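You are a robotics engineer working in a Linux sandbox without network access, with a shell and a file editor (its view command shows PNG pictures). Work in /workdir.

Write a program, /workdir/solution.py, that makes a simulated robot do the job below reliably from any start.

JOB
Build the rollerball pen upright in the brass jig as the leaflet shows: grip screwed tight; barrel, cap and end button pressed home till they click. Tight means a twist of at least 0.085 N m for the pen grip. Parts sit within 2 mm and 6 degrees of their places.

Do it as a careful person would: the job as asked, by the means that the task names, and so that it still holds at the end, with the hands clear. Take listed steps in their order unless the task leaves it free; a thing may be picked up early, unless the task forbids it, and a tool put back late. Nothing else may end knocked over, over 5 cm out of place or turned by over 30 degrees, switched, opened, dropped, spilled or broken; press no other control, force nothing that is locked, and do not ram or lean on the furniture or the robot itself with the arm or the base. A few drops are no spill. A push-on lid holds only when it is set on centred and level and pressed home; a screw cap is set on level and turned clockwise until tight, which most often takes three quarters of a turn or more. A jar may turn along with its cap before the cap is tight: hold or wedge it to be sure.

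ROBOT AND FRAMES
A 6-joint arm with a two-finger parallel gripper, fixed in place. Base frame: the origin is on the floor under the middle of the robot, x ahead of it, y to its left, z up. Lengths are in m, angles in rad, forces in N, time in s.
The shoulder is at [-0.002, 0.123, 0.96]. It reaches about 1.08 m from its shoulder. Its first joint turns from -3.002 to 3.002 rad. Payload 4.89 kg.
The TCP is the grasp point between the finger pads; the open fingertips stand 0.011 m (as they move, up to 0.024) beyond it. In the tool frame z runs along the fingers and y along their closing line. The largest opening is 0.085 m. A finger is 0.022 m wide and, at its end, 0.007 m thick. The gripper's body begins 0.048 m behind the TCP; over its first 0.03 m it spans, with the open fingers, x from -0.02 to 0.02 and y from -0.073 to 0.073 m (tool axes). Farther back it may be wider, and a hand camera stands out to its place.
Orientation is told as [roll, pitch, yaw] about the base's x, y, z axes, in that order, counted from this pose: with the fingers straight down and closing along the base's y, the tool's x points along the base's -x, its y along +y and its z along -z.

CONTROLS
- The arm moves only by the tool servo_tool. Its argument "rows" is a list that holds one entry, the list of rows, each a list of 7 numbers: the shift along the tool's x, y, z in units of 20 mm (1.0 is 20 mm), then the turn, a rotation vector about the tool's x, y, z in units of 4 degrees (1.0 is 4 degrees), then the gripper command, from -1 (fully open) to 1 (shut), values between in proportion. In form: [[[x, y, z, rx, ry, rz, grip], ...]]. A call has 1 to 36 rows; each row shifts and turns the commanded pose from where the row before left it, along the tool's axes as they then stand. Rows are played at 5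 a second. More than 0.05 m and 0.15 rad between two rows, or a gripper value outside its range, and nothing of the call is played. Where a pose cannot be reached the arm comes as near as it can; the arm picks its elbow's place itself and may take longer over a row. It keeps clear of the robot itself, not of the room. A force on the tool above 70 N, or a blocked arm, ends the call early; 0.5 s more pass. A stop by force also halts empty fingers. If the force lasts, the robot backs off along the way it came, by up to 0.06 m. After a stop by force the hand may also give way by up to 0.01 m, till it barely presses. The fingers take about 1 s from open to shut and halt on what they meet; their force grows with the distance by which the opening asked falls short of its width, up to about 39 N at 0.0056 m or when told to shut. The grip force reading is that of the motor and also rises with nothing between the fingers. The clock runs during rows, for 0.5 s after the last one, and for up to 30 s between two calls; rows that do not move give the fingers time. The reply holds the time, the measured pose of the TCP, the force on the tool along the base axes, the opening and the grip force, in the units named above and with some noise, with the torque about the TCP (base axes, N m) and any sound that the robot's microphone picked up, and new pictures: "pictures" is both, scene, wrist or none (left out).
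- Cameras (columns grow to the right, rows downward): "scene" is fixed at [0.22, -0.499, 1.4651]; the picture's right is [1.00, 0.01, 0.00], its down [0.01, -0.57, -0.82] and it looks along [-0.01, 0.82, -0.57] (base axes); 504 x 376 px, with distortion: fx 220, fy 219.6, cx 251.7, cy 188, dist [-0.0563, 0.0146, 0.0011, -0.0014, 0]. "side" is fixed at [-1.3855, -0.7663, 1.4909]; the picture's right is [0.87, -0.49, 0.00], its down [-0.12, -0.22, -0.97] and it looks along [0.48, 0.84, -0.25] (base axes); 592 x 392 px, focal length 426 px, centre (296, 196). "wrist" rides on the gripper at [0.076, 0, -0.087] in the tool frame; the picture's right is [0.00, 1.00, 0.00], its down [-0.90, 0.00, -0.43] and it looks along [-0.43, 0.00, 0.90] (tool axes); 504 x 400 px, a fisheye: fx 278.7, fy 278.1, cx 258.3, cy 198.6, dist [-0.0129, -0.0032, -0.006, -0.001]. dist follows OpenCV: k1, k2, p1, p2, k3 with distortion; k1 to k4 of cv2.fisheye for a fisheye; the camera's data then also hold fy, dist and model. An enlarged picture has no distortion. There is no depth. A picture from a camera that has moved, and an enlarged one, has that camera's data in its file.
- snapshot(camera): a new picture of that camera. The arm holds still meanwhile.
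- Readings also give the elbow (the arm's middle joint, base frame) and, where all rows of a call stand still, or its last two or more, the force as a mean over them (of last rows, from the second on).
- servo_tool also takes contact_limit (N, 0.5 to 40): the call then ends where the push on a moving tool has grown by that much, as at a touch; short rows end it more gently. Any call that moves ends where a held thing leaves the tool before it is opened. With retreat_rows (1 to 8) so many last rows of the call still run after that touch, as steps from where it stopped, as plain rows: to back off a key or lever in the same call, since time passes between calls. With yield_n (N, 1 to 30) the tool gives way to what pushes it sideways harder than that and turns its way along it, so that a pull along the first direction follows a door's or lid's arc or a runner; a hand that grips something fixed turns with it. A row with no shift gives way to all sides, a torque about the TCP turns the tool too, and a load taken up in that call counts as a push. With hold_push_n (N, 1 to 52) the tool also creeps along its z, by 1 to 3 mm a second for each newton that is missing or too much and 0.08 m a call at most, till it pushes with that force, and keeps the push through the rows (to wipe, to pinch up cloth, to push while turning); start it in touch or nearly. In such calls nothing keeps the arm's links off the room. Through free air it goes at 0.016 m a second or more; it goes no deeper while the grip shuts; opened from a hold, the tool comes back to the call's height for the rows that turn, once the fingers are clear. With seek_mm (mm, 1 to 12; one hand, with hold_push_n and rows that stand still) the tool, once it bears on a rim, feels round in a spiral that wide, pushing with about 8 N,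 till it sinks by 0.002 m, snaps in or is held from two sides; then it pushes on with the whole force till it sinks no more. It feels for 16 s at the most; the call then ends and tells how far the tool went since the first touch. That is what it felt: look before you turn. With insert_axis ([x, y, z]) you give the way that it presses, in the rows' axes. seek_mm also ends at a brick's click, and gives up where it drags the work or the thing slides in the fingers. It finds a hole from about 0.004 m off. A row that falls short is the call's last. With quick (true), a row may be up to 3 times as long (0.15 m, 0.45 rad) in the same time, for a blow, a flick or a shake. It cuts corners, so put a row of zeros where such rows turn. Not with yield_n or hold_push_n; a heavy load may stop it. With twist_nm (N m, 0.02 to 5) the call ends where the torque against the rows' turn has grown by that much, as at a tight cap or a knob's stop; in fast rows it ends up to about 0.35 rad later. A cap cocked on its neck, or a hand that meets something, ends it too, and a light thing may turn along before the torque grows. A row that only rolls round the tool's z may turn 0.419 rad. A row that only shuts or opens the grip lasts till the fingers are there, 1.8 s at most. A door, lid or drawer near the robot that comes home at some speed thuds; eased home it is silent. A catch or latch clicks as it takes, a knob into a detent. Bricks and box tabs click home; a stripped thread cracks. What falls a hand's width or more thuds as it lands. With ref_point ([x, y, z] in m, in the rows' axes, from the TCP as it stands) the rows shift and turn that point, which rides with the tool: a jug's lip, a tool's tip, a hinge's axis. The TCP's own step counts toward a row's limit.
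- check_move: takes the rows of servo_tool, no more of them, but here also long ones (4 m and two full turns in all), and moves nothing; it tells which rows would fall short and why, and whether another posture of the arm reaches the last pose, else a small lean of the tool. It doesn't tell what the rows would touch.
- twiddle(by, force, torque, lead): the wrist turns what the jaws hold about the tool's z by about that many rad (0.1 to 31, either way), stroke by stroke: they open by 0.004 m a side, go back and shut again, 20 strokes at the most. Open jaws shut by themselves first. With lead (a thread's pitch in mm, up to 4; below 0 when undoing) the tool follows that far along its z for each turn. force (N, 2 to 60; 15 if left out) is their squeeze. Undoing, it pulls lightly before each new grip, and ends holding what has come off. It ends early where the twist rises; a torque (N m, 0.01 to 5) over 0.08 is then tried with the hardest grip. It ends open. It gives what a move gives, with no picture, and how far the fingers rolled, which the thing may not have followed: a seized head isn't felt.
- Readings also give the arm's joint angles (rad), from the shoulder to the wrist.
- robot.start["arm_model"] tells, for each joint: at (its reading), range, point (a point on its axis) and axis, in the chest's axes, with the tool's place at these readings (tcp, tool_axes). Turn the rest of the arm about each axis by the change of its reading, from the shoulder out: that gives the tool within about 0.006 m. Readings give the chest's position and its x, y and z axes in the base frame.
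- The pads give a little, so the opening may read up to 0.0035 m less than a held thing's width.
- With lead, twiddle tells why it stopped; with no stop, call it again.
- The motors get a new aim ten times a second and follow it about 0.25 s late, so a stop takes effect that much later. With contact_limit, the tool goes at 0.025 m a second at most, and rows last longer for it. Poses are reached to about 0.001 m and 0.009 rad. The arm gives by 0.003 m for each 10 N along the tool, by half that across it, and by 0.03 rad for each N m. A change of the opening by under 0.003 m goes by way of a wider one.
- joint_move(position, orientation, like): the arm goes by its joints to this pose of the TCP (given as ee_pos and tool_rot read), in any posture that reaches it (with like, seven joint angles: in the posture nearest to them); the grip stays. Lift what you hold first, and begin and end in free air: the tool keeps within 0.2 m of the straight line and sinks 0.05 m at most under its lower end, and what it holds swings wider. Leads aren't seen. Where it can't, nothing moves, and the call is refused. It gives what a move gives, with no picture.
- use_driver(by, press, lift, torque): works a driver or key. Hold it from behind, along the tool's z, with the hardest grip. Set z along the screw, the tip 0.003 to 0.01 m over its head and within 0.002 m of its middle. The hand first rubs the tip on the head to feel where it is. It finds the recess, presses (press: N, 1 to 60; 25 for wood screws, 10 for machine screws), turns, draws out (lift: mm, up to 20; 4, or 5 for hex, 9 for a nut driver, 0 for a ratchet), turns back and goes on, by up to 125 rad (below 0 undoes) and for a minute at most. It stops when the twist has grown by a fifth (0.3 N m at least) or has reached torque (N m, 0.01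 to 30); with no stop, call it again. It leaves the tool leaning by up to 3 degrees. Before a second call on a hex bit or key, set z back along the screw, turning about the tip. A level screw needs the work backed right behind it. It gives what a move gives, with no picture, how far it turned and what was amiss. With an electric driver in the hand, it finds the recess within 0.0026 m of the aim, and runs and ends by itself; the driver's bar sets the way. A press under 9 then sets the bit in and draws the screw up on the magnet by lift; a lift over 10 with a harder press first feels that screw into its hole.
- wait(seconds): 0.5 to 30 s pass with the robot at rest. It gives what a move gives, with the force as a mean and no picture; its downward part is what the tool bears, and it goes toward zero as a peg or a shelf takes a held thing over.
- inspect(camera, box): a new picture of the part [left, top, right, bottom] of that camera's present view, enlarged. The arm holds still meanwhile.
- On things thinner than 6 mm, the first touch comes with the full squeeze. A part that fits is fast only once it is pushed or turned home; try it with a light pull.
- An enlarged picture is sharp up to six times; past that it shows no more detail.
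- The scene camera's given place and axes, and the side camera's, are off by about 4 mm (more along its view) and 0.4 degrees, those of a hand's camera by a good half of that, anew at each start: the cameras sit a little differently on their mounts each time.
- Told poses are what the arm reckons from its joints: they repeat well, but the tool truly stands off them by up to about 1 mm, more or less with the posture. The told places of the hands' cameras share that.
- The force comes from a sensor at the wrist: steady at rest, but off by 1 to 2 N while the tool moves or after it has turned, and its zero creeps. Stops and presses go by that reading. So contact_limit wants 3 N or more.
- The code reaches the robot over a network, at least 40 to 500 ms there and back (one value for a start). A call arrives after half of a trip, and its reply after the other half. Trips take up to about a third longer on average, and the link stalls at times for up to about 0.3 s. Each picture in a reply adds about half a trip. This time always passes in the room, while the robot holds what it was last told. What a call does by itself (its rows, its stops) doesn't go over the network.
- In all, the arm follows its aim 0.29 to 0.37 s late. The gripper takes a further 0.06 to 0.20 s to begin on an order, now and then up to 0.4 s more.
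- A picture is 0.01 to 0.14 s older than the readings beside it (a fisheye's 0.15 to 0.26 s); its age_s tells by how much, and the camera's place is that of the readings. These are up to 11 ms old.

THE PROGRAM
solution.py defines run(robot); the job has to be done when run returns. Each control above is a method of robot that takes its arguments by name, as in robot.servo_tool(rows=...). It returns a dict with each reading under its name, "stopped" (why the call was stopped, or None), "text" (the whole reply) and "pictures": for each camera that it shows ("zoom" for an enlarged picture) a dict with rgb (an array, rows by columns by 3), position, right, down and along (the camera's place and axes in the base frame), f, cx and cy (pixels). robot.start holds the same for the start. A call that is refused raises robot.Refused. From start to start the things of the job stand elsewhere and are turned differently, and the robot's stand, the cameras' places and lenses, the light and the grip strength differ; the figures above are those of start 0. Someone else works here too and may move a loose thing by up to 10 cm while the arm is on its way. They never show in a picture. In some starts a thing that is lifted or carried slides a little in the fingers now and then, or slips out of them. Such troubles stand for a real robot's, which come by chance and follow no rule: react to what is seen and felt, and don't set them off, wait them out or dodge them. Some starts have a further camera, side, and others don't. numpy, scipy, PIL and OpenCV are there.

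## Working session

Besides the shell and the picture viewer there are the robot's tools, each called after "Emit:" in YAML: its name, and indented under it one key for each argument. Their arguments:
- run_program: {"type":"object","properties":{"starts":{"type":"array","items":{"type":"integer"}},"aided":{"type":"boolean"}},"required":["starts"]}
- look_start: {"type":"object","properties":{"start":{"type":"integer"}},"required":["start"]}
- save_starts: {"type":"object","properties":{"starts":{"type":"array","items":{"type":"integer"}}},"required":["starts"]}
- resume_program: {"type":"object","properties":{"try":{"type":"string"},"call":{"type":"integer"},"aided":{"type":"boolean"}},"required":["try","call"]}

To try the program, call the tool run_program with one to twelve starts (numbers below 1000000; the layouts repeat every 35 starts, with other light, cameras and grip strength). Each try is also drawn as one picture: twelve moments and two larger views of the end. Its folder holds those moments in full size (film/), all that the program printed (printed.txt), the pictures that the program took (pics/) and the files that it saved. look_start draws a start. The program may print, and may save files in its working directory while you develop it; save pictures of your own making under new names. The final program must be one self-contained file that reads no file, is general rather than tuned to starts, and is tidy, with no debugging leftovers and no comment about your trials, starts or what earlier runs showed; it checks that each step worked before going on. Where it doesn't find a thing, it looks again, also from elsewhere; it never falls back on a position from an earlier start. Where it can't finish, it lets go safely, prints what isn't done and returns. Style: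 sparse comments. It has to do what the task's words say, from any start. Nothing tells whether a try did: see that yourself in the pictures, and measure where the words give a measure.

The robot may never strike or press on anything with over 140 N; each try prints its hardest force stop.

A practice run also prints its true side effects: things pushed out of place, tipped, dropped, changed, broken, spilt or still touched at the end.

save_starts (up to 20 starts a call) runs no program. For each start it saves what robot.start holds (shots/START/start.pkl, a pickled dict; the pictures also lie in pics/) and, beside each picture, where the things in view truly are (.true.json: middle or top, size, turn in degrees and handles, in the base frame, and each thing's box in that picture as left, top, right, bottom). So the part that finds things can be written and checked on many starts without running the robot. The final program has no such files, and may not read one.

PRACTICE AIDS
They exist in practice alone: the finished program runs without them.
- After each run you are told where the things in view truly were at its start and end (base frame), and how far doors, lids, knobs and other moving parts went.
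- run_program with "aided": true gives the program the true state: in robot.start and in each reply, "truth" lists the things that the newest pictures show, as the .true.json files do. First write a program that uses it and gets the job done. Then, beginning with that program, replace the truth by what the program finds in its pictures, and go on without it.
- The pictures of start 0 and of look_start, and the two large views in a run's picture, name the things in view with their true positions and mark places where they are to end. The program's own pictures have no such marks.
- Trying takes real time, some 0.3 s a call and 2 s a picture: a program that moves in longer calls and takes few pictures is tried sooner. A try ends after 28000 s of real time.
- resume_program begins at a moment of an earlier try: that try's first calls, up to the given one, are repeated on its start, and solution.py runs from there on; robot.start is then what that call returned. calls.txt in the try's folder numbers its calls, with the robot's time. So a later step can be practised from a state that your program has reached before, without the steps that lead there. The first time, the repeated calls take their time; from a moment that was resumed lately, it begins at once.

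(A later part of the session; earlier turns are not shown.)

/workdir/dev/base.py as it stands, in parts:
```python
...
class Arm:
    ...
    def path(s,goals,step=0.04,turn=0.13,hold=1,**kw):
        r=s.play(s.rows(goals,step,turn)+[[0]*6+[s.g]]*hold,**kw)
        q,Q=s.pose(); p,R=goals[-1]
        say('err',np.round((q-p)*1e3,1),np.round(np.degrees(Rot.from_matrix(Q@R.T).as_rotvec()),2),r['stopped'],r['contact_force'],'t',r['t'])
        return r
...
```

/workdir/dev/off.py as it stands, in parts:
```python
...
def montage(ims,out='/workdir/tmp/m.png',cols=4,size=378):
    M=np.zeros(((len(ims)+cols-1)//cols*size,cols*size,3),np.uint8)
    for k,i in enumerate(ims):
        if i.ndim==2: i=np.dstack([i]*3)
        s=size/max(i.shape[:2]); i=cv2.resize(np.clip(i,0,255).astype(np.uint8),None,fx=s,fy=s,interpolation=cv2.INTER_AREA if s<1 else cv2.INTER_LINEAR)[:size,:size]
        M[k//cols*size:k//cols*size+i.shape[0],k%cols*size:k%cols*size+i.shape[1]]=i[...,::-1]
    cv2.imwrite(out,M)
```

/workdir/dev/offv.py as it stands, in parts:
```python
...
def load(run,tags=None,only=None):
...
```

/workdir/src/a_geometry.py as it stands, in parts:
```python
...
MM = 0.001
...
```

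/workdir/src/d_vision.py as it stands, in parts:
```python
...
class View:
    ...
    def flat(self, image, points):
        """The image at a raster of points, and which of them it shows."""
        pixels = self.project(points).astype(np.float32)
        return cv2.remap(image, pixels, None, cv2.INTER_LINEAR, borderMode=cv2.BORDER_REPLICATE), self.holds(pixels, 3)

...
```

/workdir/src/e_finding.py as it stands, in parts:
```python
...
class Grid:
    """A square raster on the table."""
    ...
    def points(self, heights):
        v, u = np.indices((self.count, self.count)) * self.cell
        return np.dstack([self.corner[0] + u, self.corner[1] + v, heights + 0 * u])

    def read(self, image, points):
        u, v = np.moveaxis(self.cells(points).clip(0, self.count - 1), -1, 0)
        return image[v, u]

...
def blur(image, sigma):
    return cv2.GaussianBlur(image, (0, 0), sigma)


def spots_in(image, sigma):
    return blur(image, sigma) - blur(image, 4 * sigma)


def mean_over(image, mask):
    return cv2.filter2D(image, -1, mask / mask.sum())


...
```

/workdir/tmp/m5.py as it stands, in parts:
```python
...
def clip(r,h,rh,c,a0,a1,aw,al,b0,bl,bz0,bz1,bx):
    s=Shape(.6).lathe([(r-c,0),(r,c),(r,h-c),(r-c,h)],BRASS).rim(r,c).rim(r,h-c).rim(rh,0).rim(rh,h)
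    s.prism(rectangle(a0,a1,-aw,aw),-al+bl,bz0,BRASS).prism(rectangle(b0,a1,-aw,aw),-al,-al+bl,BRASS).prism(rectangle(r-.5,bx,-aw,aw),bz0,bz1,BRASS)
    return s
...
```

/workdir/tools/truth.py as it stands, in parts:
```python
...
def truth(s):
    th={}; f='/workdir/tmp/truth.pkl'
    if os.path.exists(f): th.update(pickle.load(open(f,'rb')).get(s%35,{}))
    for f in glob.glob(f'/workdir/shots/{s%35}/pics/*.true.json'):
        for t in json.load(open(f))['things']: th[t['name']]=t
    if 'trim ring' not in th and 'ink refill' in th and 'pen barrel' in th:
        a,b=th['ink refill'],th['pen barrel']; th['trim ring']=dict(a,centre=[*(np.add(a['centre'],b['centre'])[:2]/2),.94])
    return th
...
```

```bash
cd /workdir && cat src/e_finding.py src/f_arm.py
```

```text
# ---------------------------------------------------------------- finding things

class Grid:
    """A square raster on the table."""

    def __init__(self, middle, half, cell):
        self.corner, self.cell, self.count = middle[:2] - half, cell, int(2 * half / cell)

    def cells(self, points):
        return ((points[..., :2] - self.corner) / self.cell).round().astype(np.int32)

    def points(self, heights):
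        v, u = np.indices((self.count, self.count)) * self.cell
        return np.dstack([self.corner[0] + u, self.corner[1] + v, heights + 0 * u])

    def read(self, image, points):
        u, v = np.moveaxis(self.cells(points).clip(0, self.count - 1), -1, 0)
        return image[v, u]

    def relief(self, things, floor, margin=0.0):
        """The height of the things over each cell, each widened by the margin."""
        heights = np.full((self.count, self.count), floor, np.float32)
        solids = [pose(corners) for shape, pose in things for corners, _, _ in shape.pieces]
        for corners in sorted(solids, key=lambda c: c[:, 2].max()):
            hull, top = cv2.convexHull(self.cells(corners)), corners[:, 2].max()
            cv2.fillConvexPoly(heights, hull, top)
            cv2.polylines(heights, [hull], True, top, max(1, round(2 * margin / self.cell)))
        return heights


def blur(image, sigma):
    return cv2.GaussianBlur(image, (0, 0), sigma)


def spots_in(image, sigma):
    return blur(image, sigma) - blur(image, 4 * sigma)


def mean_over(image, mask):
    return cv2.filter2D(image, -1, mask / mask.sum())


def peaks(image, apart, count, least):
    """Rows and columns of the highest local maxima."""
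    found = np.argwhere((image == cv2.dilate(image, np.ones((apart, apart)))) & (image > least))
    return [tuple(cell) for cell in sorted(found, key=lambda cell: -image[tuple(cell)])[:count]]


def colour_share(shape, pose, views, maps):
    score, area = agreement(shape, pose.p[None], pose.R[None], views, maps)
    return score[0] / (area[0] + 1e-9)


def best_placing(shape, places, yaws, views):
    """The upright pose, of all these places and yaws, whose colours agree best."""
    places = np.repeat(places, np.shape(yaws)[-1], 0)
    yaws = np.broadcast_to(yaws, (len(places) // np.shape(yaws)[-1], np.shape(yaws)[-1]))
    turns = Rotation.from_rotvec(yaws.reshape(-1, 1) * UP).as_matrix()
    score, area = agreement(shape, places, turns, views, [view.evidence for view in views])
    best = np.argmax(score / (area + 0.2 * area.max() + 1e-9))
    return Pose(places[best], turns[best])


def jig_hints(view):
    """Rays towards brass on dark walnut, each with its strength."""
    r, g, b = cv2.split(view.logs)
    scale = view.focal / 0.75
    brass = spots_in(g - b - 0.8 * (r - g), 8 * MM * scale)
    walnut, dark = spots_in(r - g - 0.3 * (g - b), 20 * MM * scale), spots_in(-g, 20 * MM * scale)
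    hint = np.cbrt(brass.clip(min=0) * walnut.clip(min=0) * dark.clip(min=0))
    return [(hint[cell], view.ray(np.array(cell[::-1]))) for cell in peaks(hint, 31, 4, 0.02)]


def guess_jig(view, ray):
    """A rough pose for a jig near a ray of the view."""
    origin, scale = view.camera.p, view.focal / 0.75
    brass = blur(view.evidence[BRASS].clip(min=0), 8 * MM * scale)
    away = np.linalg.norm(np.dstack(np.indices(brass.shape)[::-1]) - view.project(origin + ray), axis=2)
    ray = view.ray(np.array(np.unravel_index(np.argmax(brass * (away < 0.03 * scale)), brass.shape)[::-1]))
    for _ in range(2):
        places = origin + ray * np.arange(0.4, 1.2, 0.02)[:, None] - 30 * MM * UP
        pose = best_placing(ROUGH_JIG, places, np.arange(18) * np.pi / 18, [view])
        pose, _ = climb(ROUGH_JIG, pose, [view], [view.evidence], np.array([4 * MM, 4 * MM, 0, 0, 0, 0.1]))
        ray = unit(pose.p + 30 * MM * UP - origin)
    return pose


def fit_jig(views, guess):
    """Fits the jig from several distances along the first view's line of sight; gives pose and quality."""
    sight, fits = guess.p + 25 * MM * UP - views[0].camera.p, []
    for nearer in np.arange(-0.08, 0.25, 0.04):
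        pose = guess.shifted(-nearer * sight)
        for reach in (6 * MM, 3 * MM):
            pose, support = refine(JIG, pose, views, [0.05] * 3 + [0, 0, 0.2], reach=reach)
        fits.append((pose, support * max(0, colour_share(JIG, pose, views, [view.evidence for view in views]))))
    return max(fits, key=lambda fit: fit[1])


def fit_leaflet(views, jig):
    """The leaflet's stand faces the jig from a little way off."""
    angles, ranges = np.meshgrid(np.radians(np.arange(0, 360, 5)), np.arange(0.14, 0.4, 0.02))
    angles, ranges = angles.reshape(-1, 1), ranges.reshape(-1, 1)
    places = jig.p + ranges * np.c_[np.cos(angles), np.sin(angles), 0 * angles]
    pose = best_placing(ROUGH_LEAFLET, places, angles - np.pi / 2 + np.radians(np.arange(-24, 25, 8)), views)
    maps = [view.evidence for view in views]
    pose, _ = climb(ROUGH_LEAFLET, pose, views, maps, np.array([0.02, 0.02, 0, 0, 0, 0.08]))
    for reach in (0.03, 0.01):
        pose, support = refine(LEAFLET, pose, views, [0.03, 0.03, 3 * MM, 0, 0, 0.1], reach=reach)
    return pose, support * max(0, colour_share(ROUGH_LEAFLET, pose, views, maps))


def fit_slab(shape, views, jig, others):
    """Finds a slab of pale wood on the pale table: its top is brighter than its sides and its shadow."""
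    grid = Grid(jig.p, 0.45, 2 * MM)
    half_length, half_width, top = shape.pieces[0][0].max(0)
    points = grid.points(jig.p[2] + top)
    total, count = np.zeros((*points.shape[:2], 3), np.float32), np.full(points.shape[:2], 0.01, np.float32)
    for view in views:
        wood, seen = view.flat(view.evidence[WOOD].clip(min=0), points)
        flat = view.flat(blur(view.logs.mean(2), 1.2), points)[0]
        dx, dy = (cv2.Sobel(flat, -1, *order) / 4 for order in ((1, 0), (0, 1)))
        norm = np.sqrt(dx * dx + dy * dy + 0.12 ** 2)
        total += np.dstack([dx / norm, dy / norm, wood]) * seen[..., None]
        count += seen
    dx, dy, wood = cv2.split(total / count[..., None])
    wood[(grid.relief(others, 0) > 0) | (count < 1)] = -1
    reach = int(np.hypot(half_length, half_width) / grid.cell) + 2
    v, u = (np.indices((2 * reach + 1,) * 2) - reach) * grid.cell
    yaws, scores = np.radians(np.arange(0, 180, 2.5)), []
    for c, s in np.float32(np.c_[np.cos(yaws), np.sin(yaws)]):
        x, y = c * u + s * v, c * v - s * u
        past_end, past_side = np.abs(x) - half_length, np.abs(y) - half_width
        ends, sides = (np.abs(past_end) < grid.cell) & (past_side < 0), (np.abs(past_side) < grid.cell) & (past_end < 0)
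        along, across = c * dx + s * dy, c * dy - s * dx
        score = mean_over(wood, (past_end < 0) & (past_side < 0)).clip(min=0) ** 3
        for way in (-1, 1):
            score *= (mean_over(-way * along, ends & (way * x > 0)) + 0.05).clip(min=0) ** 0.5
            score *= (mean_over(-way * across, sides & (way * y > 0)) + 0.05).clip(min=0) ** 0.5
        scores.append(score.astype(np.float16))
    scores, fits = np.array(scores), []
    for cell in peaks(scores.max(0).astype(np.float32), 15, 3, 0):
        for flip in (0, np.pi):
            pose = upright(points[cell] - UP * top, yaws[scores[(..., *cell)].argmax()] + flip)
            pose, support = refine(shape, pose, views, [5 * MM, 5 * MM, 0.3 * MM, 0, 0, 0.05], others, 2 * MM)
            fits.append((pose, support * float(scores[(..., *cell)].max()) ** 0.5))
    return max(fits, key=lambda fit: fit[1], default=(None, 0.0))


def part_hints(part, views, maps, grid, ground):
    """Places on the ground (a relief) where the views show a spot of the part's colour."""
    points = grid.points(ground + min(part.mark[2], part.width / 2))
    total, count = 0.0, 0.5
    for view, evidence in zip(views, maps):
        colour, seen = view.flat(blur(evidence[part.colour].clip(min=0), 1.2), points)
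        total, count = total + colour * seen, count + seen
    hint = spots_in(np.float32(total / count), part.width / 4 / grid.cell)
    return [points[cell] for cell in peaks(hint, 11, 5, 0.03)]


def fit_part(part, views, maps, others, spot, floors, rests=None):
    """Tries the part's ways to rest, on floors of these heights, with its mark over the spot."""
    trials = []
    for index, turns in enumerate(rests or part.rests):
        leaning = part is CLIP and index == 2
        lowest = (turns[:, 2] @ part.shape.corners.T).min(1)
        places = np.concatenate([np.c_[spot[:2] - (turns @ part.mark)[:, :2], floor - lowest] for floor in floors])
        turns = np.tile(turns, (len(floors), 1, 1))
        best = agreement(part.rough, places, turns, views, maps)[0].argmax()
        slide = 3 * MM + (part.length / 6 if abs(turns[best, 2, 2]) < 0.5 else 0)
        spread = np.array([slide, slide, 2 * MM * leaning, 0.2 * leaning, 0.2 * leaning, 0.15])
        pose, score = climb(part.rough, Pose(places[best], turns[best]), views, maps, spread)
        trials.append((score * (0.9 if leaning else 1), pose, spread + [0, 0, 0.5 * MM, 0.02, 0.02, 0]))
    fits, top_score = [(None, 0.0)], max(trial[0] for trial in trials)
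    for score, pose, spread in trials:
        if score > 0.7 * top_score:
            pose, support = refine(part.shape, pose, views, spread, others, pivot=part.middle)
            fits.append((pose, support * max(0, colour_share(part.rough, pose, views, maps))))
    return max(fits, key=lambda fit: fit[1])


# ---------------------------------------------------------------- the arm

SHOULDER = np.array([0.06, 0.0, 0.96])
UPPER_ARM, FOREARM, WRIST_OFFSET, WRIST_LINK, TOOL_LENGTH = 0.425, 0.392, 0.134, 0.1, 0.242
LINK_RADIUS = 0.06
FULLY_OPEN = 0.085


class Trouble(Exception):
    """A step did not work."""


def dot(a, b):
    return np.sum(a * b, -1, keepdims=True)


def posture(p, R):
    """For arrays of hand poses: which ones are in easy reach, the first and last joint, and points in the links."""
    wrist = p - TOOL_LENGTH * R[..., 2] - SHOULDER
    radius = np.hypot(wrist[..., :1], wrist[..., 1:2]).clip(min=WRIST_OFFSET)
    base = np.arctan2(wrist[..., 1:2], wrist[..., :1]) - np.arcsin(WRIST_OFFSET / radius)
    out = np.cos(base) * X + np.sin(base) * Y
    left = np.cross(UP, out)
    link = unit(np.cross(R[..., 2], left))
    end = wrist - WRIST_LINK * link - WRIST_OFFSET * left
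    span = np.linalg.norm(end, axis=-1, keepdims=True)
    bend = np.arccos(((span ** 2 + UPPER_ARM ** 2 - FOREARM ** 2) / (2 * span * UPPER_ARM)).clip(-1, 1))
    pitch = np.arctan2(dot(end, out), end[..., 2:]) - bend
    elbow = UPPER_ARM * (np.sin(pitch) * out + np.cos(pitch) * UP)
    roll = np.arctan2(-dot(R[..., 0], np.cross(R[..., 2], link)), -dot(R[..., 0], link))
    easy = (span < 0.805) & (radius > 0.22) & (pitch > -0.3) & (np.abs(roll) < 2.9)
    easy &= np.abs(dot(R[..., 2], left)) < 0.9
    links = [wrist, wrist - WRIST_LINK * link, end + 0.06 * left, end - 0.01 * left]
    links += [end + share * (elbow - end) for share in (0.15, 0.3, 0.5)]
    return easy[..., 0], base[..., 0], roll[..., 0], np.stack(links, -2) + SHOULDER


def chart(pose):
    """Place, lean and heading as numbers that interpolate without winding the wrist through its stop."""
    lean = swing(-UP, pose.axis)
    heading = bearing(-(turn(-lean) @ pose.R)[:, 0])
    _, base, roll, _ = posture(pose.p, pose.R)
    return np.r_[pose.p, lean, base - roll + wrap(heading - base + roll)]


def line(start, goal, step, turn_step):
    """Poses from the start (left out) to the goal."""
    a, b = chart(start), chart(goal)
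    count = max(np.linalg.norm((b - a)[:3]) / step, np.linalg.norm((b - a)[3:]) / turn_step, 1)
    charts = np.linspace(a, b, int(np.ceil(count - 1e-6)) + 1)[1:]
    return [Pose(c[:3], turn(c[3:6]) @ hand_turn(c[6])) for c in charts]


def stack(poses):
    return np.array([pose.p for pose in poses]), np.array([pose.R for pose in poses])


class Arm:
    """Keeps track of the commanded pose (aim) and the measured one."""

    def __init__(self, robot):
        self.robot, self.asked, self.clicked = robot, FULLY_OPEN, False
        self.note(robot.start)
        self.aim = self.pose

    def note(self, reply):
        self.pose = Pose(reply["ee_pos"], Rotation.from_euler("xyz", reply["tool_rot"]).as_matrix() @ DOWNWARD)
        self.opening = reply["grip_width"]
        self.clicked |= any(sound in reply["text"].partition("heard:")[2] for sound in ("snap", "click"))
        return reply["stopped"] if "stopped" in reply else None

    def play(self, poses, **options):
        """Leads the aim through the poses; tells why the arm stopped early, if it did."""
        for first in range(0, len(poses), 36):
            rows = []
            for pose in poses[first:first + 36]:
                step, self.aim = self.aim.inverse() @ pose, pose
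                rows.append([*step.p / 0.02, *turn_vector(step.R) / np.radians(4), 1 - 2 * self.asked / FULLY_OPEN])
            stopped = self.note(self.robot.servo_tool(rows=[np.array(rows).tolist()], **options))
            if stopped:
                self.aim = self.pose
                return stopped
        return None

    def move(self, *goals, step=0.035, turn_step=0.12):
        poses = []
        for start, goal in zip((self.aim, *goals), goals):
            poses += line(start, goal, step, turn_step)
        stopped = self.play(poses + poses[-1:])
        miss = self.aim.inverse() @ self.pose
        if np.linalg.norm(miss.p) > 1.5 * MM or np.linalg.norm(turn_vector(miss.R)) > 0.008:
            self.aim = self.pose
        if stopped or np.linalg.norm(miss.p) > 8 * MM:
            raise Trouble(f"a move ended early ({stopped or 'out of reach'})")

    def rise(self, by, step=8 * MM):
        self.move(self.aim.shifted(UP * by), step=step)

    def descend(self, by, force, step=1 * MM):
        """Goes straight down; tells whether it met something."""
        start = self.aim
        if by > 0 and self.play(line(start, start.shifted(-UP * by), step, 1), contact_limit=force):
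            self.aim = Pose([*start.p[:2], self.pose.p[2]], start.R)
            return True
        return False

    def centre(self, held_point, place, tolerance=0.25 * MM):
        """Brings a point of the tool frame over a place. The servo swallows small steps, so it hops."""
        for _ in range(4):
            miss = (place - self.pose(held_point)) * [1, 1, 0]
            if np.linalg.norm(miss) < tolerance:
                break
            goal = self.aim.shifted(miss)
            self.move(goal.shifted(2 * MM * UP + 1.5 * MM * unit(miss)), goal)

    def grip(self, opening):
        self.asked = min(opening, FULLY_OPEN)
        self.play([self.aim] * 2)


# ---------------------------------------------------------------- keeping clear

def box_points(x, y, z, pitch):
    """Points on the faces of a box with these ranges (mm)."""
    axes = [np.linspace(*span, int(np.ceil((span[1] - span[0]) / pitch)) + 1) for span in (x, y, z)]
    points = np.array(list(itertools.product(*axes)))
    return points[np.any((points == points.min(0)) | (points == points.max(0)), 1)] * MM


@functools.cache
def hand_points(opening_mm):
    """Points on the fingers, and points on the rest of the hand."""
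    pad, back, knuckle = finger_boxes(opening_mm * MM)
    y = opening_mm / 2
    finger = np.concatenate([box_points((-x, x), (y0, y1), (z0, z1), 4) for x, y0, y1, z0, z1 in (pad, back)])
    links = np.r_[box_points((-knuckle[0], knuckle[0]), knuckle[1:3], knuckle[3:], 6),
                  box_points((-20, 20), (y + 2, y + 34), (-48, -27), 7)]
    side = np.r_[finger, links]
    body = [box_points((-20, 20), (-56 - 0.4 * y, 56 + 0.4 * y), (-82, -46), 10),
            box_points((60, 98), (-15, 15), (-112, -60), 10), box_points((-56, -30), (-15, 15), (-105, -60), 10)]
    body += [(ring_of(20) * 42 - UP * z) * MM for z in range(82, 240, 14)]
    return np.r_[side, side * [1, -1, 1]], np.concatenate(body)


class Room:
    """Things as heights over the table; whatever is clear of them is also clear on its way straight up."""

    def __init__(self, things, floor, middle):
        self.things, self.floor, self.middle, self.reliefs = things, floor, middle, {}

    def heights(self, points, margin):
        if margin not in self.reliefs:
            grid = Grid(self.middle, 0.55 + 6 * margin, max(1 * MM, margin / 6))
            self.reliefs[margin] = grid, grid.relief(self.things, self.floor, margin)
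        grid, relief = self.reliefs[margin]
        return grid.read(relief, points)

    def sunk(self, points, p, R, margin):
        """For each pose: how far the deepest of its points lies under the heights."""
        placed = points @ R.transpose(0, 2, 1) + p[:, None]
        return (self.heights(placed, margin) - placed[..., 2]).max(1)

    def lack(self, p, R, opening, margin):
        """For each hand pose: how far it must rise to come clear; below 0 if it is clear."""
        fingers, body = hand_points(round(opening / MM))
        links = posture(p, R)[3]
        arm = (self.heights(links, LINK_RADIUS + 0.01) - links[..., 2]).max(1) + LINK_RADIUS
        return np.max([self.sunk(fingers, p, R, margin), self.sunk(body, p, R, margin + 4 * MM) + 3 * MM, arm], 0)
```

```bash
cd /workdir && cat src/g_bench.py dev/log.py dev/r1.py dev/off.py dev/offv.py tools/truth.py tmp/f4.py tools/last.sh
```

```text
# ---------------------------------------------------------------- surveying the bench

TALLEST = 0.14
VIEWING_TURNS = np.array([hand_turn(heading, lean) for heading in np.radians(np.arange(0, 360, 15))
                          for lean in (-0.55, -0.25, 0, 0.25, 0.5, 0.75)])
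ZONES = [(-0.24, 0.02), (-0.12, 0.15), (0, 0), (0.12, 0.15), (0.24, 0.02)]
OUTER_ZONES = [(0.42, 0.0), (0.32, 0.2), (0, 0.26), (-0.32, 0.2), (-0.38, -0.08)]


class Bench:
    """The robot and what it knows of the things before it."""

    def __init__(self, robot):
        self.robot, self.arm = robot, Arm(robot)
        picture = robot.start["pictures"].get("wrist") or robot.snapshot(camera="wrist")["pictures"]["wrist"]
        self.eye = Eye(picture, self.arm.pose)
        self.fixtures, self.loose, self.built = {}, {}, {}
        self.jig = self.held = self.grasp = None
        self.surveyed = False

    def things(self, *without):
        parts = {**self.loose, **self.built}
        return [*self.fixtures.items(), *((part.shape, pose) for part, pose in parts.items() if part not in without)]

    def room(self, *without):
        return Room(self.things(*without), self.jig.p[2] + (0 if self.surveyed else TALLEST), self.jig.p)

    def travel(self, goal):
        """Goes over all things to the goal, or to the lowest roomy pose above it."""
        arm, room = self.arm, self.room()
        p, R = stack([arm.aim, *line(arm.aim, goal, 8 * MM, 0.035)])
        lack = room.lack(p, R, max(arm.opening, arm.asked), 14 * MM)
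        if self.held:
            lack = np.maximum(lack, room.sunk(self.grasp(self.held.rough.skin[:, :3]), p, R, 14 * MM))
        if lack.max() > 0.4:
            raise Trouble("the way is blocked")
        low = np.maximum(p[:, 2], ndimage.maximum_filter1d(p[:, 2] + lack + 12 * MM, 5))
        p[:, 2] = np.minimum(np.maximum.accumulate(low), np.maximum.accumulate(low[::-1])[::-1])
        stops = [*range(0, len(p) - 1, 3), len(p) - 1]
        arm.move(*(Pose(p[i], R[i]) for i in [0, *stops]), step=0.025 if self.held else 0.035)

    def zoom(self, box):
        picture = self.robot.inspect(camera="wrist", box=[float(edge) for edge in box])["pictures"]["zoom"]
        return View(picture, self.arm.pose, self.arm.opening, self.eye)

    def look(self, point, radius):
        return self.zoom(self.eye.box(self.arm.pose, point, radius))

    def look_anew(self, point, radius, distance, seen, target=None, tilt=0.45, gaze=0.2):
        """A view of the point from a direction not yet seen, best at this tilt and this angle to the fingers."""
        R = np.tile(VIEWING_TURNS, (2, 1, 1))
        farther = np.repeat([1, 1.35], len(VIEWING_TURNS))
        sights = R @ [-np.sin(gaze), 0, np.cos(gaze)]
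        p = point - distance * farther[:, None] * sights - R @ self.eye.mount.p
        easy, _, roll, _ = posture(p, R)
        easy &= self.room().lack(p, R, self.arm.opening, 30 * MM) < -15 * MM
        rays = point - sights[:, None] * np.arange(0.012, 0.15, 0.004)[:, None]
        hidden = self.surveyed & np.any(self.room(target).heights(rays, 4 * MM) > rays[..., 2], 1)
        apart = [np.arccos((sights @ unit(point - view.camera.p)).clip(-1, 1)) for view in seen]
        winding = np.abs(roll - posture(self.arm.pose.p, self.arm.pose.R)[2])
        cost = (1.2 * np.abs(np.arccos(-sights[:, 2].clip(-1, 1)) - tilt) - np.min([0.85 + 0 * roll, *apart], 0)
                + farther + 0.5 * hidden + 0.05 * winding + 0.03 * np.abs(roll))
        for best in np.flatnonzero(easy)[cost[easy].argsort()][:3]:
            with contextlib.suppress(Trouble):
                self.travel(Pose(p[best], R[best]))
                return [self.look(point, radius)]
        return []

    def look_twice(self, point, radius, distance, target=None, tilt=0.45):
        views = self.look_anew(point, radius, distance, [], target, tilt)
        return views + self.look_anew(point, radius, distance, views, target, tilt)

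    def perch(self, azimuth, towards=None):
        """Takes the camera to a place high over the table's near end."""
        place = SHOULDER + 0.34 * level(azimuth) + 0.545 * UP
        R = hand_turn(azimuth if towards is None else bearing(towards - place), 0.35)
        self.arm.move(Pose(place - R @ self.eye.mount.p, R))

    def confirm_jig(self, azimuth, wide, ray):
        """Looks at a likely spot from two places; tells whether the jig and its leaflet are there."""
        spot = wide[0].camera.p + 0.75 * ray
        self.perch(azimuth, spot)
        views = [self.look(spot, 0.11)]
        self.eye.balance(views[0])
        for view in (*wide, *views):
            view.classify()
        jig, quality = fit_jig(views, guess_jig(views[0], ray))
        if quality < 0.08:
            return False
        self.perch(azimuth + np.copysign(0.45, wrap(bearing(jig.p - SHOULDER) - azimuth)), jig.p)
        views.append(self.look(jig.p, 0.11))
        jig, quality = fit_jig(views, jig)
        leaflet, leaflet_quality = fit_leaflet([*wide, *views, self.look(jig.p, 0.33)], jig)
        self.place_fixtures(jig, leaflet)
        return quality > 0.16 and leaflet_quality > 0.25

    def find_jig(self):
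        """Looks down from high up, first straight ahead and then to the sides; gives the wide pictures."""
        arm, (u, _), side = self.arm, self.eye.centre, 0.46 * self.eye.size[0]
        arm.rise(max(0.0, SHOULDER[2] + 0.37 - arm.pose.p[2]), 0.035)
        for azimuth in bearing(arm.pose.p - SHOULDER) + np.array([0, -0.5, 0.5, -1.1, 1.1]):
            self.perch(azimuth)
            wide = [self.zoom([left, 0, left + side, side]) for left in (u - side + 8, u - 8)]
            for _, ray in sorted(jig_hints(wide[0]) + jig_hints(wide[1]), key=lambda hint: -hint[0])[:4]:
                with contextlib.suppress(Trouble):
                    if self.confirm_jig(azimuth, wide, ray):
                        return wide
        raise Trouble("the jig was not found")

    def place_fixtures(self, jig, leaflet):
        """The jig's x is taken to the right of someone who reads the leaflet."""
        self.jig = upright(jig.p, leaflet.yaw + wrap(jig.yaw - leaflet.yaw, np.pi))
        leaflet = upright([*leaflet.p[:2], jig.p[2]], leaflet.yaw)
        self.fixtures.update({JIG: self.jig, LEAFLET: leaflet, WALL: leaflet})

    def calibrate(self):
        """Measures the jig, and with it the error of the camera's mount, from several sides."""
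        views = self.look_twice(self.jig.p + 0.03 * UP, 0.08, 0.32)
        jig, _ = refine(JIG, self.jig, views, [0.03] * 3 + [0, 0, 0.1], reach=0.012)
        for distance, tilt, gaze in ((0.28, 0.0, 0.55), (0.33, 0.9, 0.15), (0.33, 0.55, 0.55), (0.33, 0.9, 0.4)):
            views += self.look_anew(jig.p + 0.025 * UP, 0.065, distance, views, tilt=tilt, gaze=gaze)
        for reach in (4 * MM, 1.5 * MM):
            jig, support = refine(JIG, jig, views, [0.03] * 3 + [0, 0, 0.1], reach=reach, calibrate=True)
        if support < 0.35:
            raise Trouble("the jig could not be measured")
        self.place_fixtures(jig, self.fixtures[LEAFLET])

    def scan(self, zones):
        return [view for x, y in zones for view in self.look_twice(self.jig([x, -y, 0.02]), 0.16, 0.45)]

    def survey(self):
        wide = self.find_jig()
        self.calibrate()
        views = self.scan(ZONES)
        self.survey_views = views


# ---- development logging
import pickle, time
LOG = dict(log=[], truth={}, calls=[])
def say(*a):
    with np.printoptions(precision=2, suppress=True, linewidth=200): print(*a, file=open('say.txt', 'a'))
_zoom = Bench.zoom
def zoom(self, box):
    r = self.robot.inspect(camera="wrist", box=[float(e) for e in box]); pic = r["pictures"]["zoom"]
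    import sys; f = sys._getframe(1); names = []
    while f and len(names) < 7: names.append(f.f_code.co_name); f = f.f_back
    tag = [n for n in names if n not in ('look', 'look_anew', 'look_twice', '<listcomp>', 'wrapped')][0]
    for t in r.get('truth') or []: LOG['truth'].setdefault(t['name'], t)
    LOG['log'].append(dict(tag=tag, pic=pic, p=self.arm.pose.p, R=self.arm.pose.R, w=self.arm.opening, truth=r.get('truth'), rp=r.get('ee_pos'), error=self.eye.error.copy(), gain=self.eye.gain.copy(),
        things={n: (p.p, p.R) for n, p in [*((k.name, v) for k, v in {**self.loose, **self.built}.items()), *((n, self.fixtures[s]) for n, s in dict(jig=JIG, leaflet=LEAFLET, board=BOARD, block=BLOCK).items() if s in self.fixtures)]},
        held=self.held and (self.held.name, self.grasp.p, self.grasp.R)))
    LOG.update(cp=self.eye.mount.p, cR=self.eye.mount.R, wrist={**self.robot.start['pictures']['wrist']} if 'wrist' in self.robot.start['pictures'] else None)
    v = View(pic, self.arm.pose, self.arm.opening, self.eye); v.index = len(LOG['log']) - 1
    return v
Bench.zoom = zoom
def save(): pickle.dump(LOG, open('log.pkl', 'wb'))
def run(robot):
    b = Bench(robot)
    try:
        b.survey(); print('jig', (b.jig.p*1e3).round(1), 'cal', (b.eye.error*1e3).round(1), len(LOG['log']))
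    finally: save()
# offline helpers
import sys,os,glob,pickle,time; sys.path.insert(0,'/workdir/tools')
for f in sorted(glob.glob('/workdir/src/*.py')): exec(compile(open(f).read(),f,'exec'))
from truth import truth
np.set_printoptions(precision=2,suppress=True,linewidth=160)
def data(run): return pickle.load(open(f'/workdir/runs/{run}/log.pkl','rb'))
STARTS=[35,36,37,39,42,47,55,57,59,61,63,65]
def alltruth(s,D):
    T=truth(s); T.update(D['truth']); return T
def montage(ims,out='/workdir/tmp/m.png',cols=4,size=378):
    M=np.zeros(((len(ims)+cols-1)//cols*size,cols*size,3),np.uint8)
    for k,i in enumerate(ims):
        if i.ndim==2: i=np.dstack([i]*3)
        s=size/max(i.shape[:2]); i=cv2.resize(np.clip(i,0,255).astype(np.uint8),None,fx=s,fy=s,interpolation=cv2.INTER_AREA if s<1 else cv2.INTER_LINEAR)[:size,:size]
        M[k//cols*size:k//cols*size+i.shape[0],k%cols*size:k%cols*size+i.shape[1]]=i[...,::-1]
    cv2.imwrite(out,M)
def views(run,balance=('side',1),error=None):
    D=data(run); e=D['log'][0]; w=D['wrist']
    eye=Eye(w,Pose()); eye.mount=Pose(D['cp'],D['cR'])
    if error is not None: eye.error=np.array(error)*1e-3
    V=[]
    for e in D['log']:
        if e['pic'].get('model')=='fisheye': continue
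        v=View(e['pic'],Pose(e['p'],e['R']),e['w'],eye); v.tag=e['tag']; V.append(v)
    if balance:
        eye.balance([v for v in V if v.tag==balance[0]][balance[1]])
        for v in V: v.classify()
    return V
def draw(v,items,col=(0,255,255),crop=None):
    im=v.rgb.clip(0,255).astype(np.uint8).copy(); k=1.0; o=np.zeros(2)
    if crop is not None:
        c=v.project(crop[0]); h=crop[1]*v.scale(crop[0]); k=200/h; o=c-h
        im=cv2.warpAffine(im,np.array([[k,0,-o[0]*k],[0,k,-o[1]*k]]),(400,400))
    for sh,pose in items:
        P=sh.outline(pose.local(v.camera.p))[0]
        for u in (v.project(pose(P))-o)*k:
            if abs(u).max()<2000: cv2.circle(im,(int(u[0]*16),int(u[1]*16)),10,col,-1,cv2.LINE_AA,4)
    return im
SH={p.name:p.shape for p in PARTS}; SH.update(jig=JIG,leaflet=LEAFLET,board=BOARD,block=BLOCK)
def load(run,tags=None,only=None):
    D=data(run); eye=Eye(D['log'][0]['pic'],Pose()); eye.mount=Pose(D['cp'],D['cR']); eye.error=D['log'][-1]['error']; eye.gain=D['log'][-1]['gain']; V=[]
    for i,e in enumerate(D['log']):
        if tags and e['tag'] not in tags: continue
        if only is not None and i not in only: continue
        v=View(e['pic'],Pose(e['p'],e['R']),e['w'],eye); v.tag=e['tag']; v.index=i; v.truth={t['name']:t for t in e['truth'] or []}
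        v.things={n:Pose(*p) for n,p in e['things'].items()}
        if e['held']: v.things[e['held'][0]]=v.hand@Pose(*e['held'][1:])
        V.append(v)
    return V,D
def overlay(v,things=None,crop=None): return draw(v,[(SH[n],p) for n,p in (things or v.things).items()],crop=crop)
import pickle,json,glob,os,numpy as np
def truth(s):
    th={}; f='/workdir/tmp/truth.pkl'
    if os.path.exists(f): th.update(pickle.load(open(f,'rb')).get(s%35,{}))
    for f in glob.glob(f'/workdir/shots/{s%35}/pics/*.true.json'):
        for t in json.load(open(f))['things']: th[t['name']]=t
    if 'trim ring' not in th and 'ink refill' in th and 'pen barrel' in th:
        a,b=th['ink refill'],th['pen barrel']; th['trim ring']=dict(a,centre=[*(np.add(a['centre'],b['centre'])[:2]/2),.94])
    return th
if __name__=='__main__':
    out={}
    for f in glob.glob('/workdir/runs/02[23]*/log.pkl'):
        s=int(f.split('start')[1].split('/')[0]); out.setdefault(s%35,{}).update(pickle.load(open(f,'rb'))['truth'])
    pickle.dump(out,open('/workdir/tmp/truth.pkl','wb'))
exec(open('dev/off.py').read()); exec(open('dev/offv.py').read())
out={}
for s in (70,82,90,92,96,98,100):
    V,D=load(f'024_start{s}',['scan']); T=truth(s); th=V[-1].things; jig,leaf=th['jig'],th['leaflet']; t=time.time()
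    l0=leaf; leaf,ql=refine(LEAFLET,leaf,V,[.03,.03,0,0,0,.1],reach=.015)
    O=[(JIG,jig),(LEAFLET,leaf),(WALL,leaf)]
    b,qb=fit_slab(BOARD,V,jig,O); k,qk=fit_slab(BLOCK,V,jig,O+[(BOARD,b)])
    e=lambda p,n:(((p.p-T[n]['centre'])[:2]*1e3).round(1),np.degrees(wrap(p.yaw-np.radians(T[n]['yaw']))).round(1)) if n in T else None
    print(s,'leaf %.2f'%ql,((l0.p-leaf.p)[:2]*1e3).round(),e(leaf,'leaflet'),'board %.2f'%qb,e(b,'peg board'),'block %.2f'%qk,e(k,'trim ring'),'t %.1f'%(time.time()-t))
    out[s]={n:(p.p,p.R) for n,p in dict(jig=jig,leaf=leaf,board=b,block=k).items()}
pickle.dump(out,open('tmp/fix2.pkl','wb'))
# usage: last.sh cols scale
cd /workdir; d=$(ls -d runs/* | tail -1); echo $d; cat $d/say.txt; python3 tools/mont.py tmp/m.png ${1:-4} ${2:-0.75} $d/pics/*zoom.png
```

```bash
cd /workdir && ls runs | tail -30 && ls shots | head -50 | tr '\n' ' ' && cat > tmp/v1.py <<'E'
exec(open('dev/off.py').read()); exec(open('dev/offv.py').read())
V,D=load('024_start100',['scan'])
montage([v.rgb for v in V],cols=4,size=400)
E
python3 tmp/v1.py
```

```text
014_start3
015_start14
016_start3
017_start3
018_start3
019_start3
020_start3
022_start35
022_start36
022_start37
022_start39
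022_start42
022_start47
022_start55
022_start57
022_start59
022_start61
022_start63
022_start65
023_start70
023_start71
023_start77
024_start100
024_start70
024_start72
024_start82
024_start90
024_start92
024_start96
024_start98
0 1 10 11 12 13 14 15 16 17 18 19 2 20 21 22 23 24 25 26 27 28 29 3 30 31 32 33 34 4 5 6 7 8 9 
```

View /workdir/tmp/m.png

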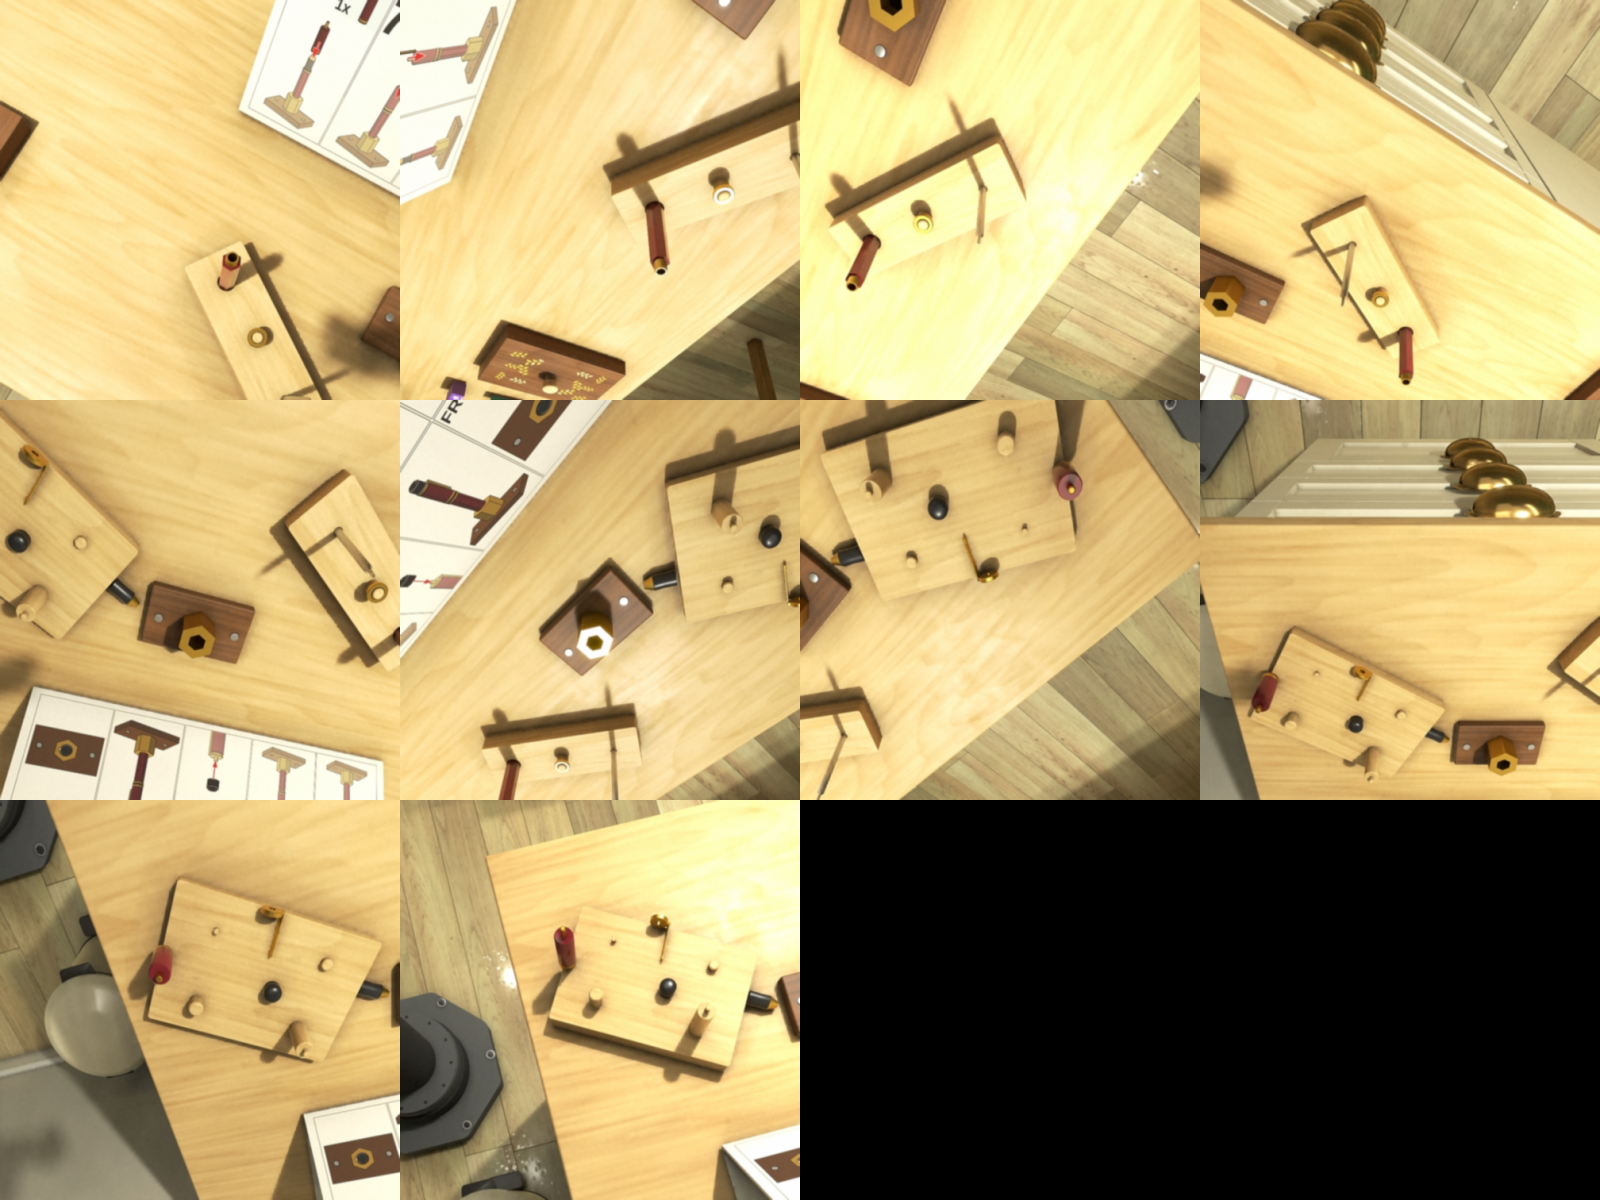

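```bash
cd /workdir && cat > tmp/t1.py <<'E'
import sys; sys.path.insert(0,'tools')
from truth import truth
import numpy as np, collections
P=['pen barrel','ink refill','trim ring','pen grip','pen cap','pocket clip','end button']
T=truth(30); print(list(T)); print(T['pen barrel'])
near=collections.defaultdict(list)
for s in range(35):
    T=truth(s)
    ps=[np.array(T[n]['centre'][:2]) for n in T if n in P]
    for n,t in T.items():
        if n in P or 'centre' not in t: continue
        d=min(np.linalg.norm(np.array(t['centre'][:2])-p) for p in ps)
        if d<.25 and t['centre'][2]>.89: near[n].append((s,round(d*1000),[round(x*1000) for x in t.get('size',[])]))
for n,v in near.items(): print(n,len(v),sorted(v,key=lambda x:x[1])[:5])
E
python3 tmp/t1.py
```

```text
['ink refill', 'pocket clip', 'pen barrel', 'pen grip', 'pen cap', 'end button', 'peg board', 'trim ring']
{'name': 'pen barrel', 'centre': [0.829, 0.42, 0.955], 'size': [0.014, 0.016, 0.098], 'yaw': -169.0, 'tilt': 0, 'foot_top_z': [0.906, 1.004], 'box': [66, 286, 79, 304]}
leaflet 13 [(7, 133, [420, 193, 265]), (5, 147, [420, 193, 265]), (4, 160, [420, 193, 265]), (22, 174, [420, 193, 265]), (34, 180, [420, 193, 265])]
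peg board 29 [(19, 9, [180, 120, 69]), (12, 12, [180, 120, 69]), (20, 13, [180, 120, 69]), (30, 13, [180, 120, 69]), (9, 16, [180, 120, 69])]
pen parts block 7 [(0, 0, [180, 60, 44]), (1, 0, [180, 60, 44]), (7, 0, [180, 60, 44]), (12, 0, [180, 60, 44]), (22, 0, [180, 60, 44])]
```

```bash
cd /workdir && cat > tmp/v2.py <<'E'
import cv2,numpy as np
ims=[]
for s in (0,2,5,8,11,14,17,20,23,26,30,33):
    im=cv2.imread(f'shots/{s}/pics/000_scene.png'); ims.append(cv2.resize(im[60:260,120:420],None,fx=1.33,fy=1.33,interpolation=cv2.INTER_CUBIC))
M=np.vstack([np.hstack(ims[i:i+4]) for i in range(0,12,4)]); cv2.imwrite('tmp/m.png',M)
E
ls shots/2/pics; python3 tmp/v2.py
```

```text
000_scene.json
000_scene.png
000_scene.true.json
000_side.json
000_side.png
000_side.true.json
000_wrist.json
000_wrist.png
000_wrist.true.json
```

View /workdir/tmp/m.png

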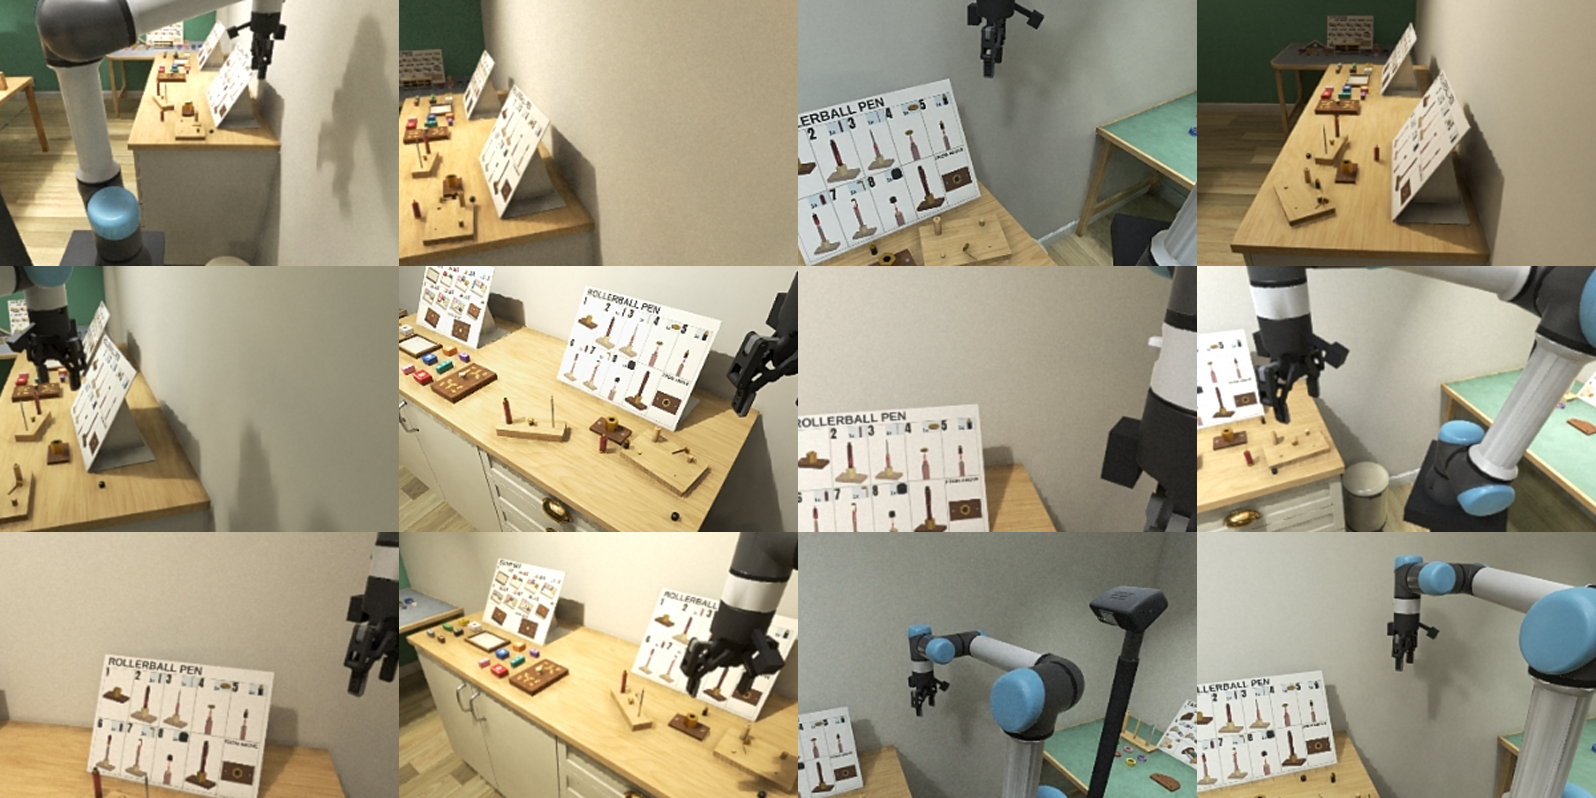

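```bash
cd /workdir && python3 - <<'E'
s=open('src/e_finding.py').read()
s=s.replace('''def fit_slab(shape, views, jig, others):
    """Finds a slab of pale wood on the pale table: its top is brighter than its sides and its shadow."""
    grid = Grid(jig.p, 0.45, 2 * MM)
''','''def colour_map(views, maps, colour, points):
    """How much the views agree that a raster of points has the colour."""
    total, count = 0.0, 0.5
    for view, evidence in zip(views, maps):
        share, seen = view.flat(blur(evidence[colour].clip(min=0), 1.2), points)
        total, count = total + share * seen, count + seen
    return np.float32(total / count)


def fit_slab(shape, views, jig, others, stock=()):
    """Finds a slab of pale wood on the pale table: its top is brighter than its sides and its shadow."""
    grid = Grid(jig.p, 0.45, 2 * MM)
    maps = [view.evidence for view in views]
    marks = [(part.slots[-1, 0], colour_map(views, maps, part.colour, grid.points(jig.p[2] + (part.slots[0] + part.mark)[2])))
             for part in stock]
''')
s=s.replace('''        scores.append(score.astype(np.float16))
''','''        for slot, mark in marks:
            score *= 0.1 + mean_over(mark, np.hypot(np.abs(x) - slot, y) < 8 * MM)
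        scores.append(score.astype(np.float16))
''')
s=s.replace('''    total, count = 0.0, 0.5
    for view, evidence in zip(views, maps):
        colour, seen = view.flat(blur(evidence[part.colour].clip(min=0), 1.2), points)
        total, count = total + colour * seen, count + seen
    hint = spots_in(np.float32(total / count), part.width / 4 / grid.cell)
''','''    hint = spots_in(colour_map(views, maps, part.colour, points), part.width / 4 / grid.cell)
''')
open('src/e_finding.py','w').write(s)
E
sed -i 's/O+\[(BOARD,b)\])/O+[(BOARD,b)],(BARREL,RING))/' tmp/f4.py; python3 tmp/f4.py
```

```text
70 leaf 0.54 [ 1. -2.] (array([1., 1.]), np.float64(0.3)) board 0.30 (array([ 0.5, -1.7]), np.float64(0.3)) block 0.05 (array([-1. ,  1.4]), np.float64(-0.7)) t 9.1
82 leaf 0.46 [-7.  4.] None board 0.41 (array([ 0.7, -0.9]), np.float64(-0.4)) block 0.08 (array([1.9, 0.2]), np.float64(0.5)) t 8.8
90 leaf 0.33 [-3. -0.] None board 0.42 (array([0. , 1.6]), np.float64(0.1)) block 0.05 (array([1.7, 1.2]), np.float64(-179.8)) t 8.8
92 leaf 0.46 [ 3. -3.] (array([ 4.4, -1.7]), np.float64(0.2)) board 0.48 (array([ 0.9, -1.8]), np.float64(0.1)) block 0.07 (array([ 0.4, -0.9]), np.float64(0.3)) t 9.4
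96 leaf 0.54 [17.  2.] None board 0.47 (array([-0.2, -0. ]), np.float64(-0.5)) block 0.04 (array([ 4.4, -1.5]), np.float64(-0.4)) t 9.2
98 leaf 0.24 [1. 0.] (array([0.1, 0.2]), np.float64(0.2)) board 0.43 (array([-0.4,  1.1]), np.float64(-0.0)) block 0.08 (array([-1.4, -1. ]), np.float64(179.3)) t 9.1
100 leaf 0.38 [ 9. -2.] None board 0.30 (array([-1.4, -1.9]), np.float64(-0.4)) block 0.03 (array([ 0.3, -1.8]), np.float64(-0.5)) t 8.8
```

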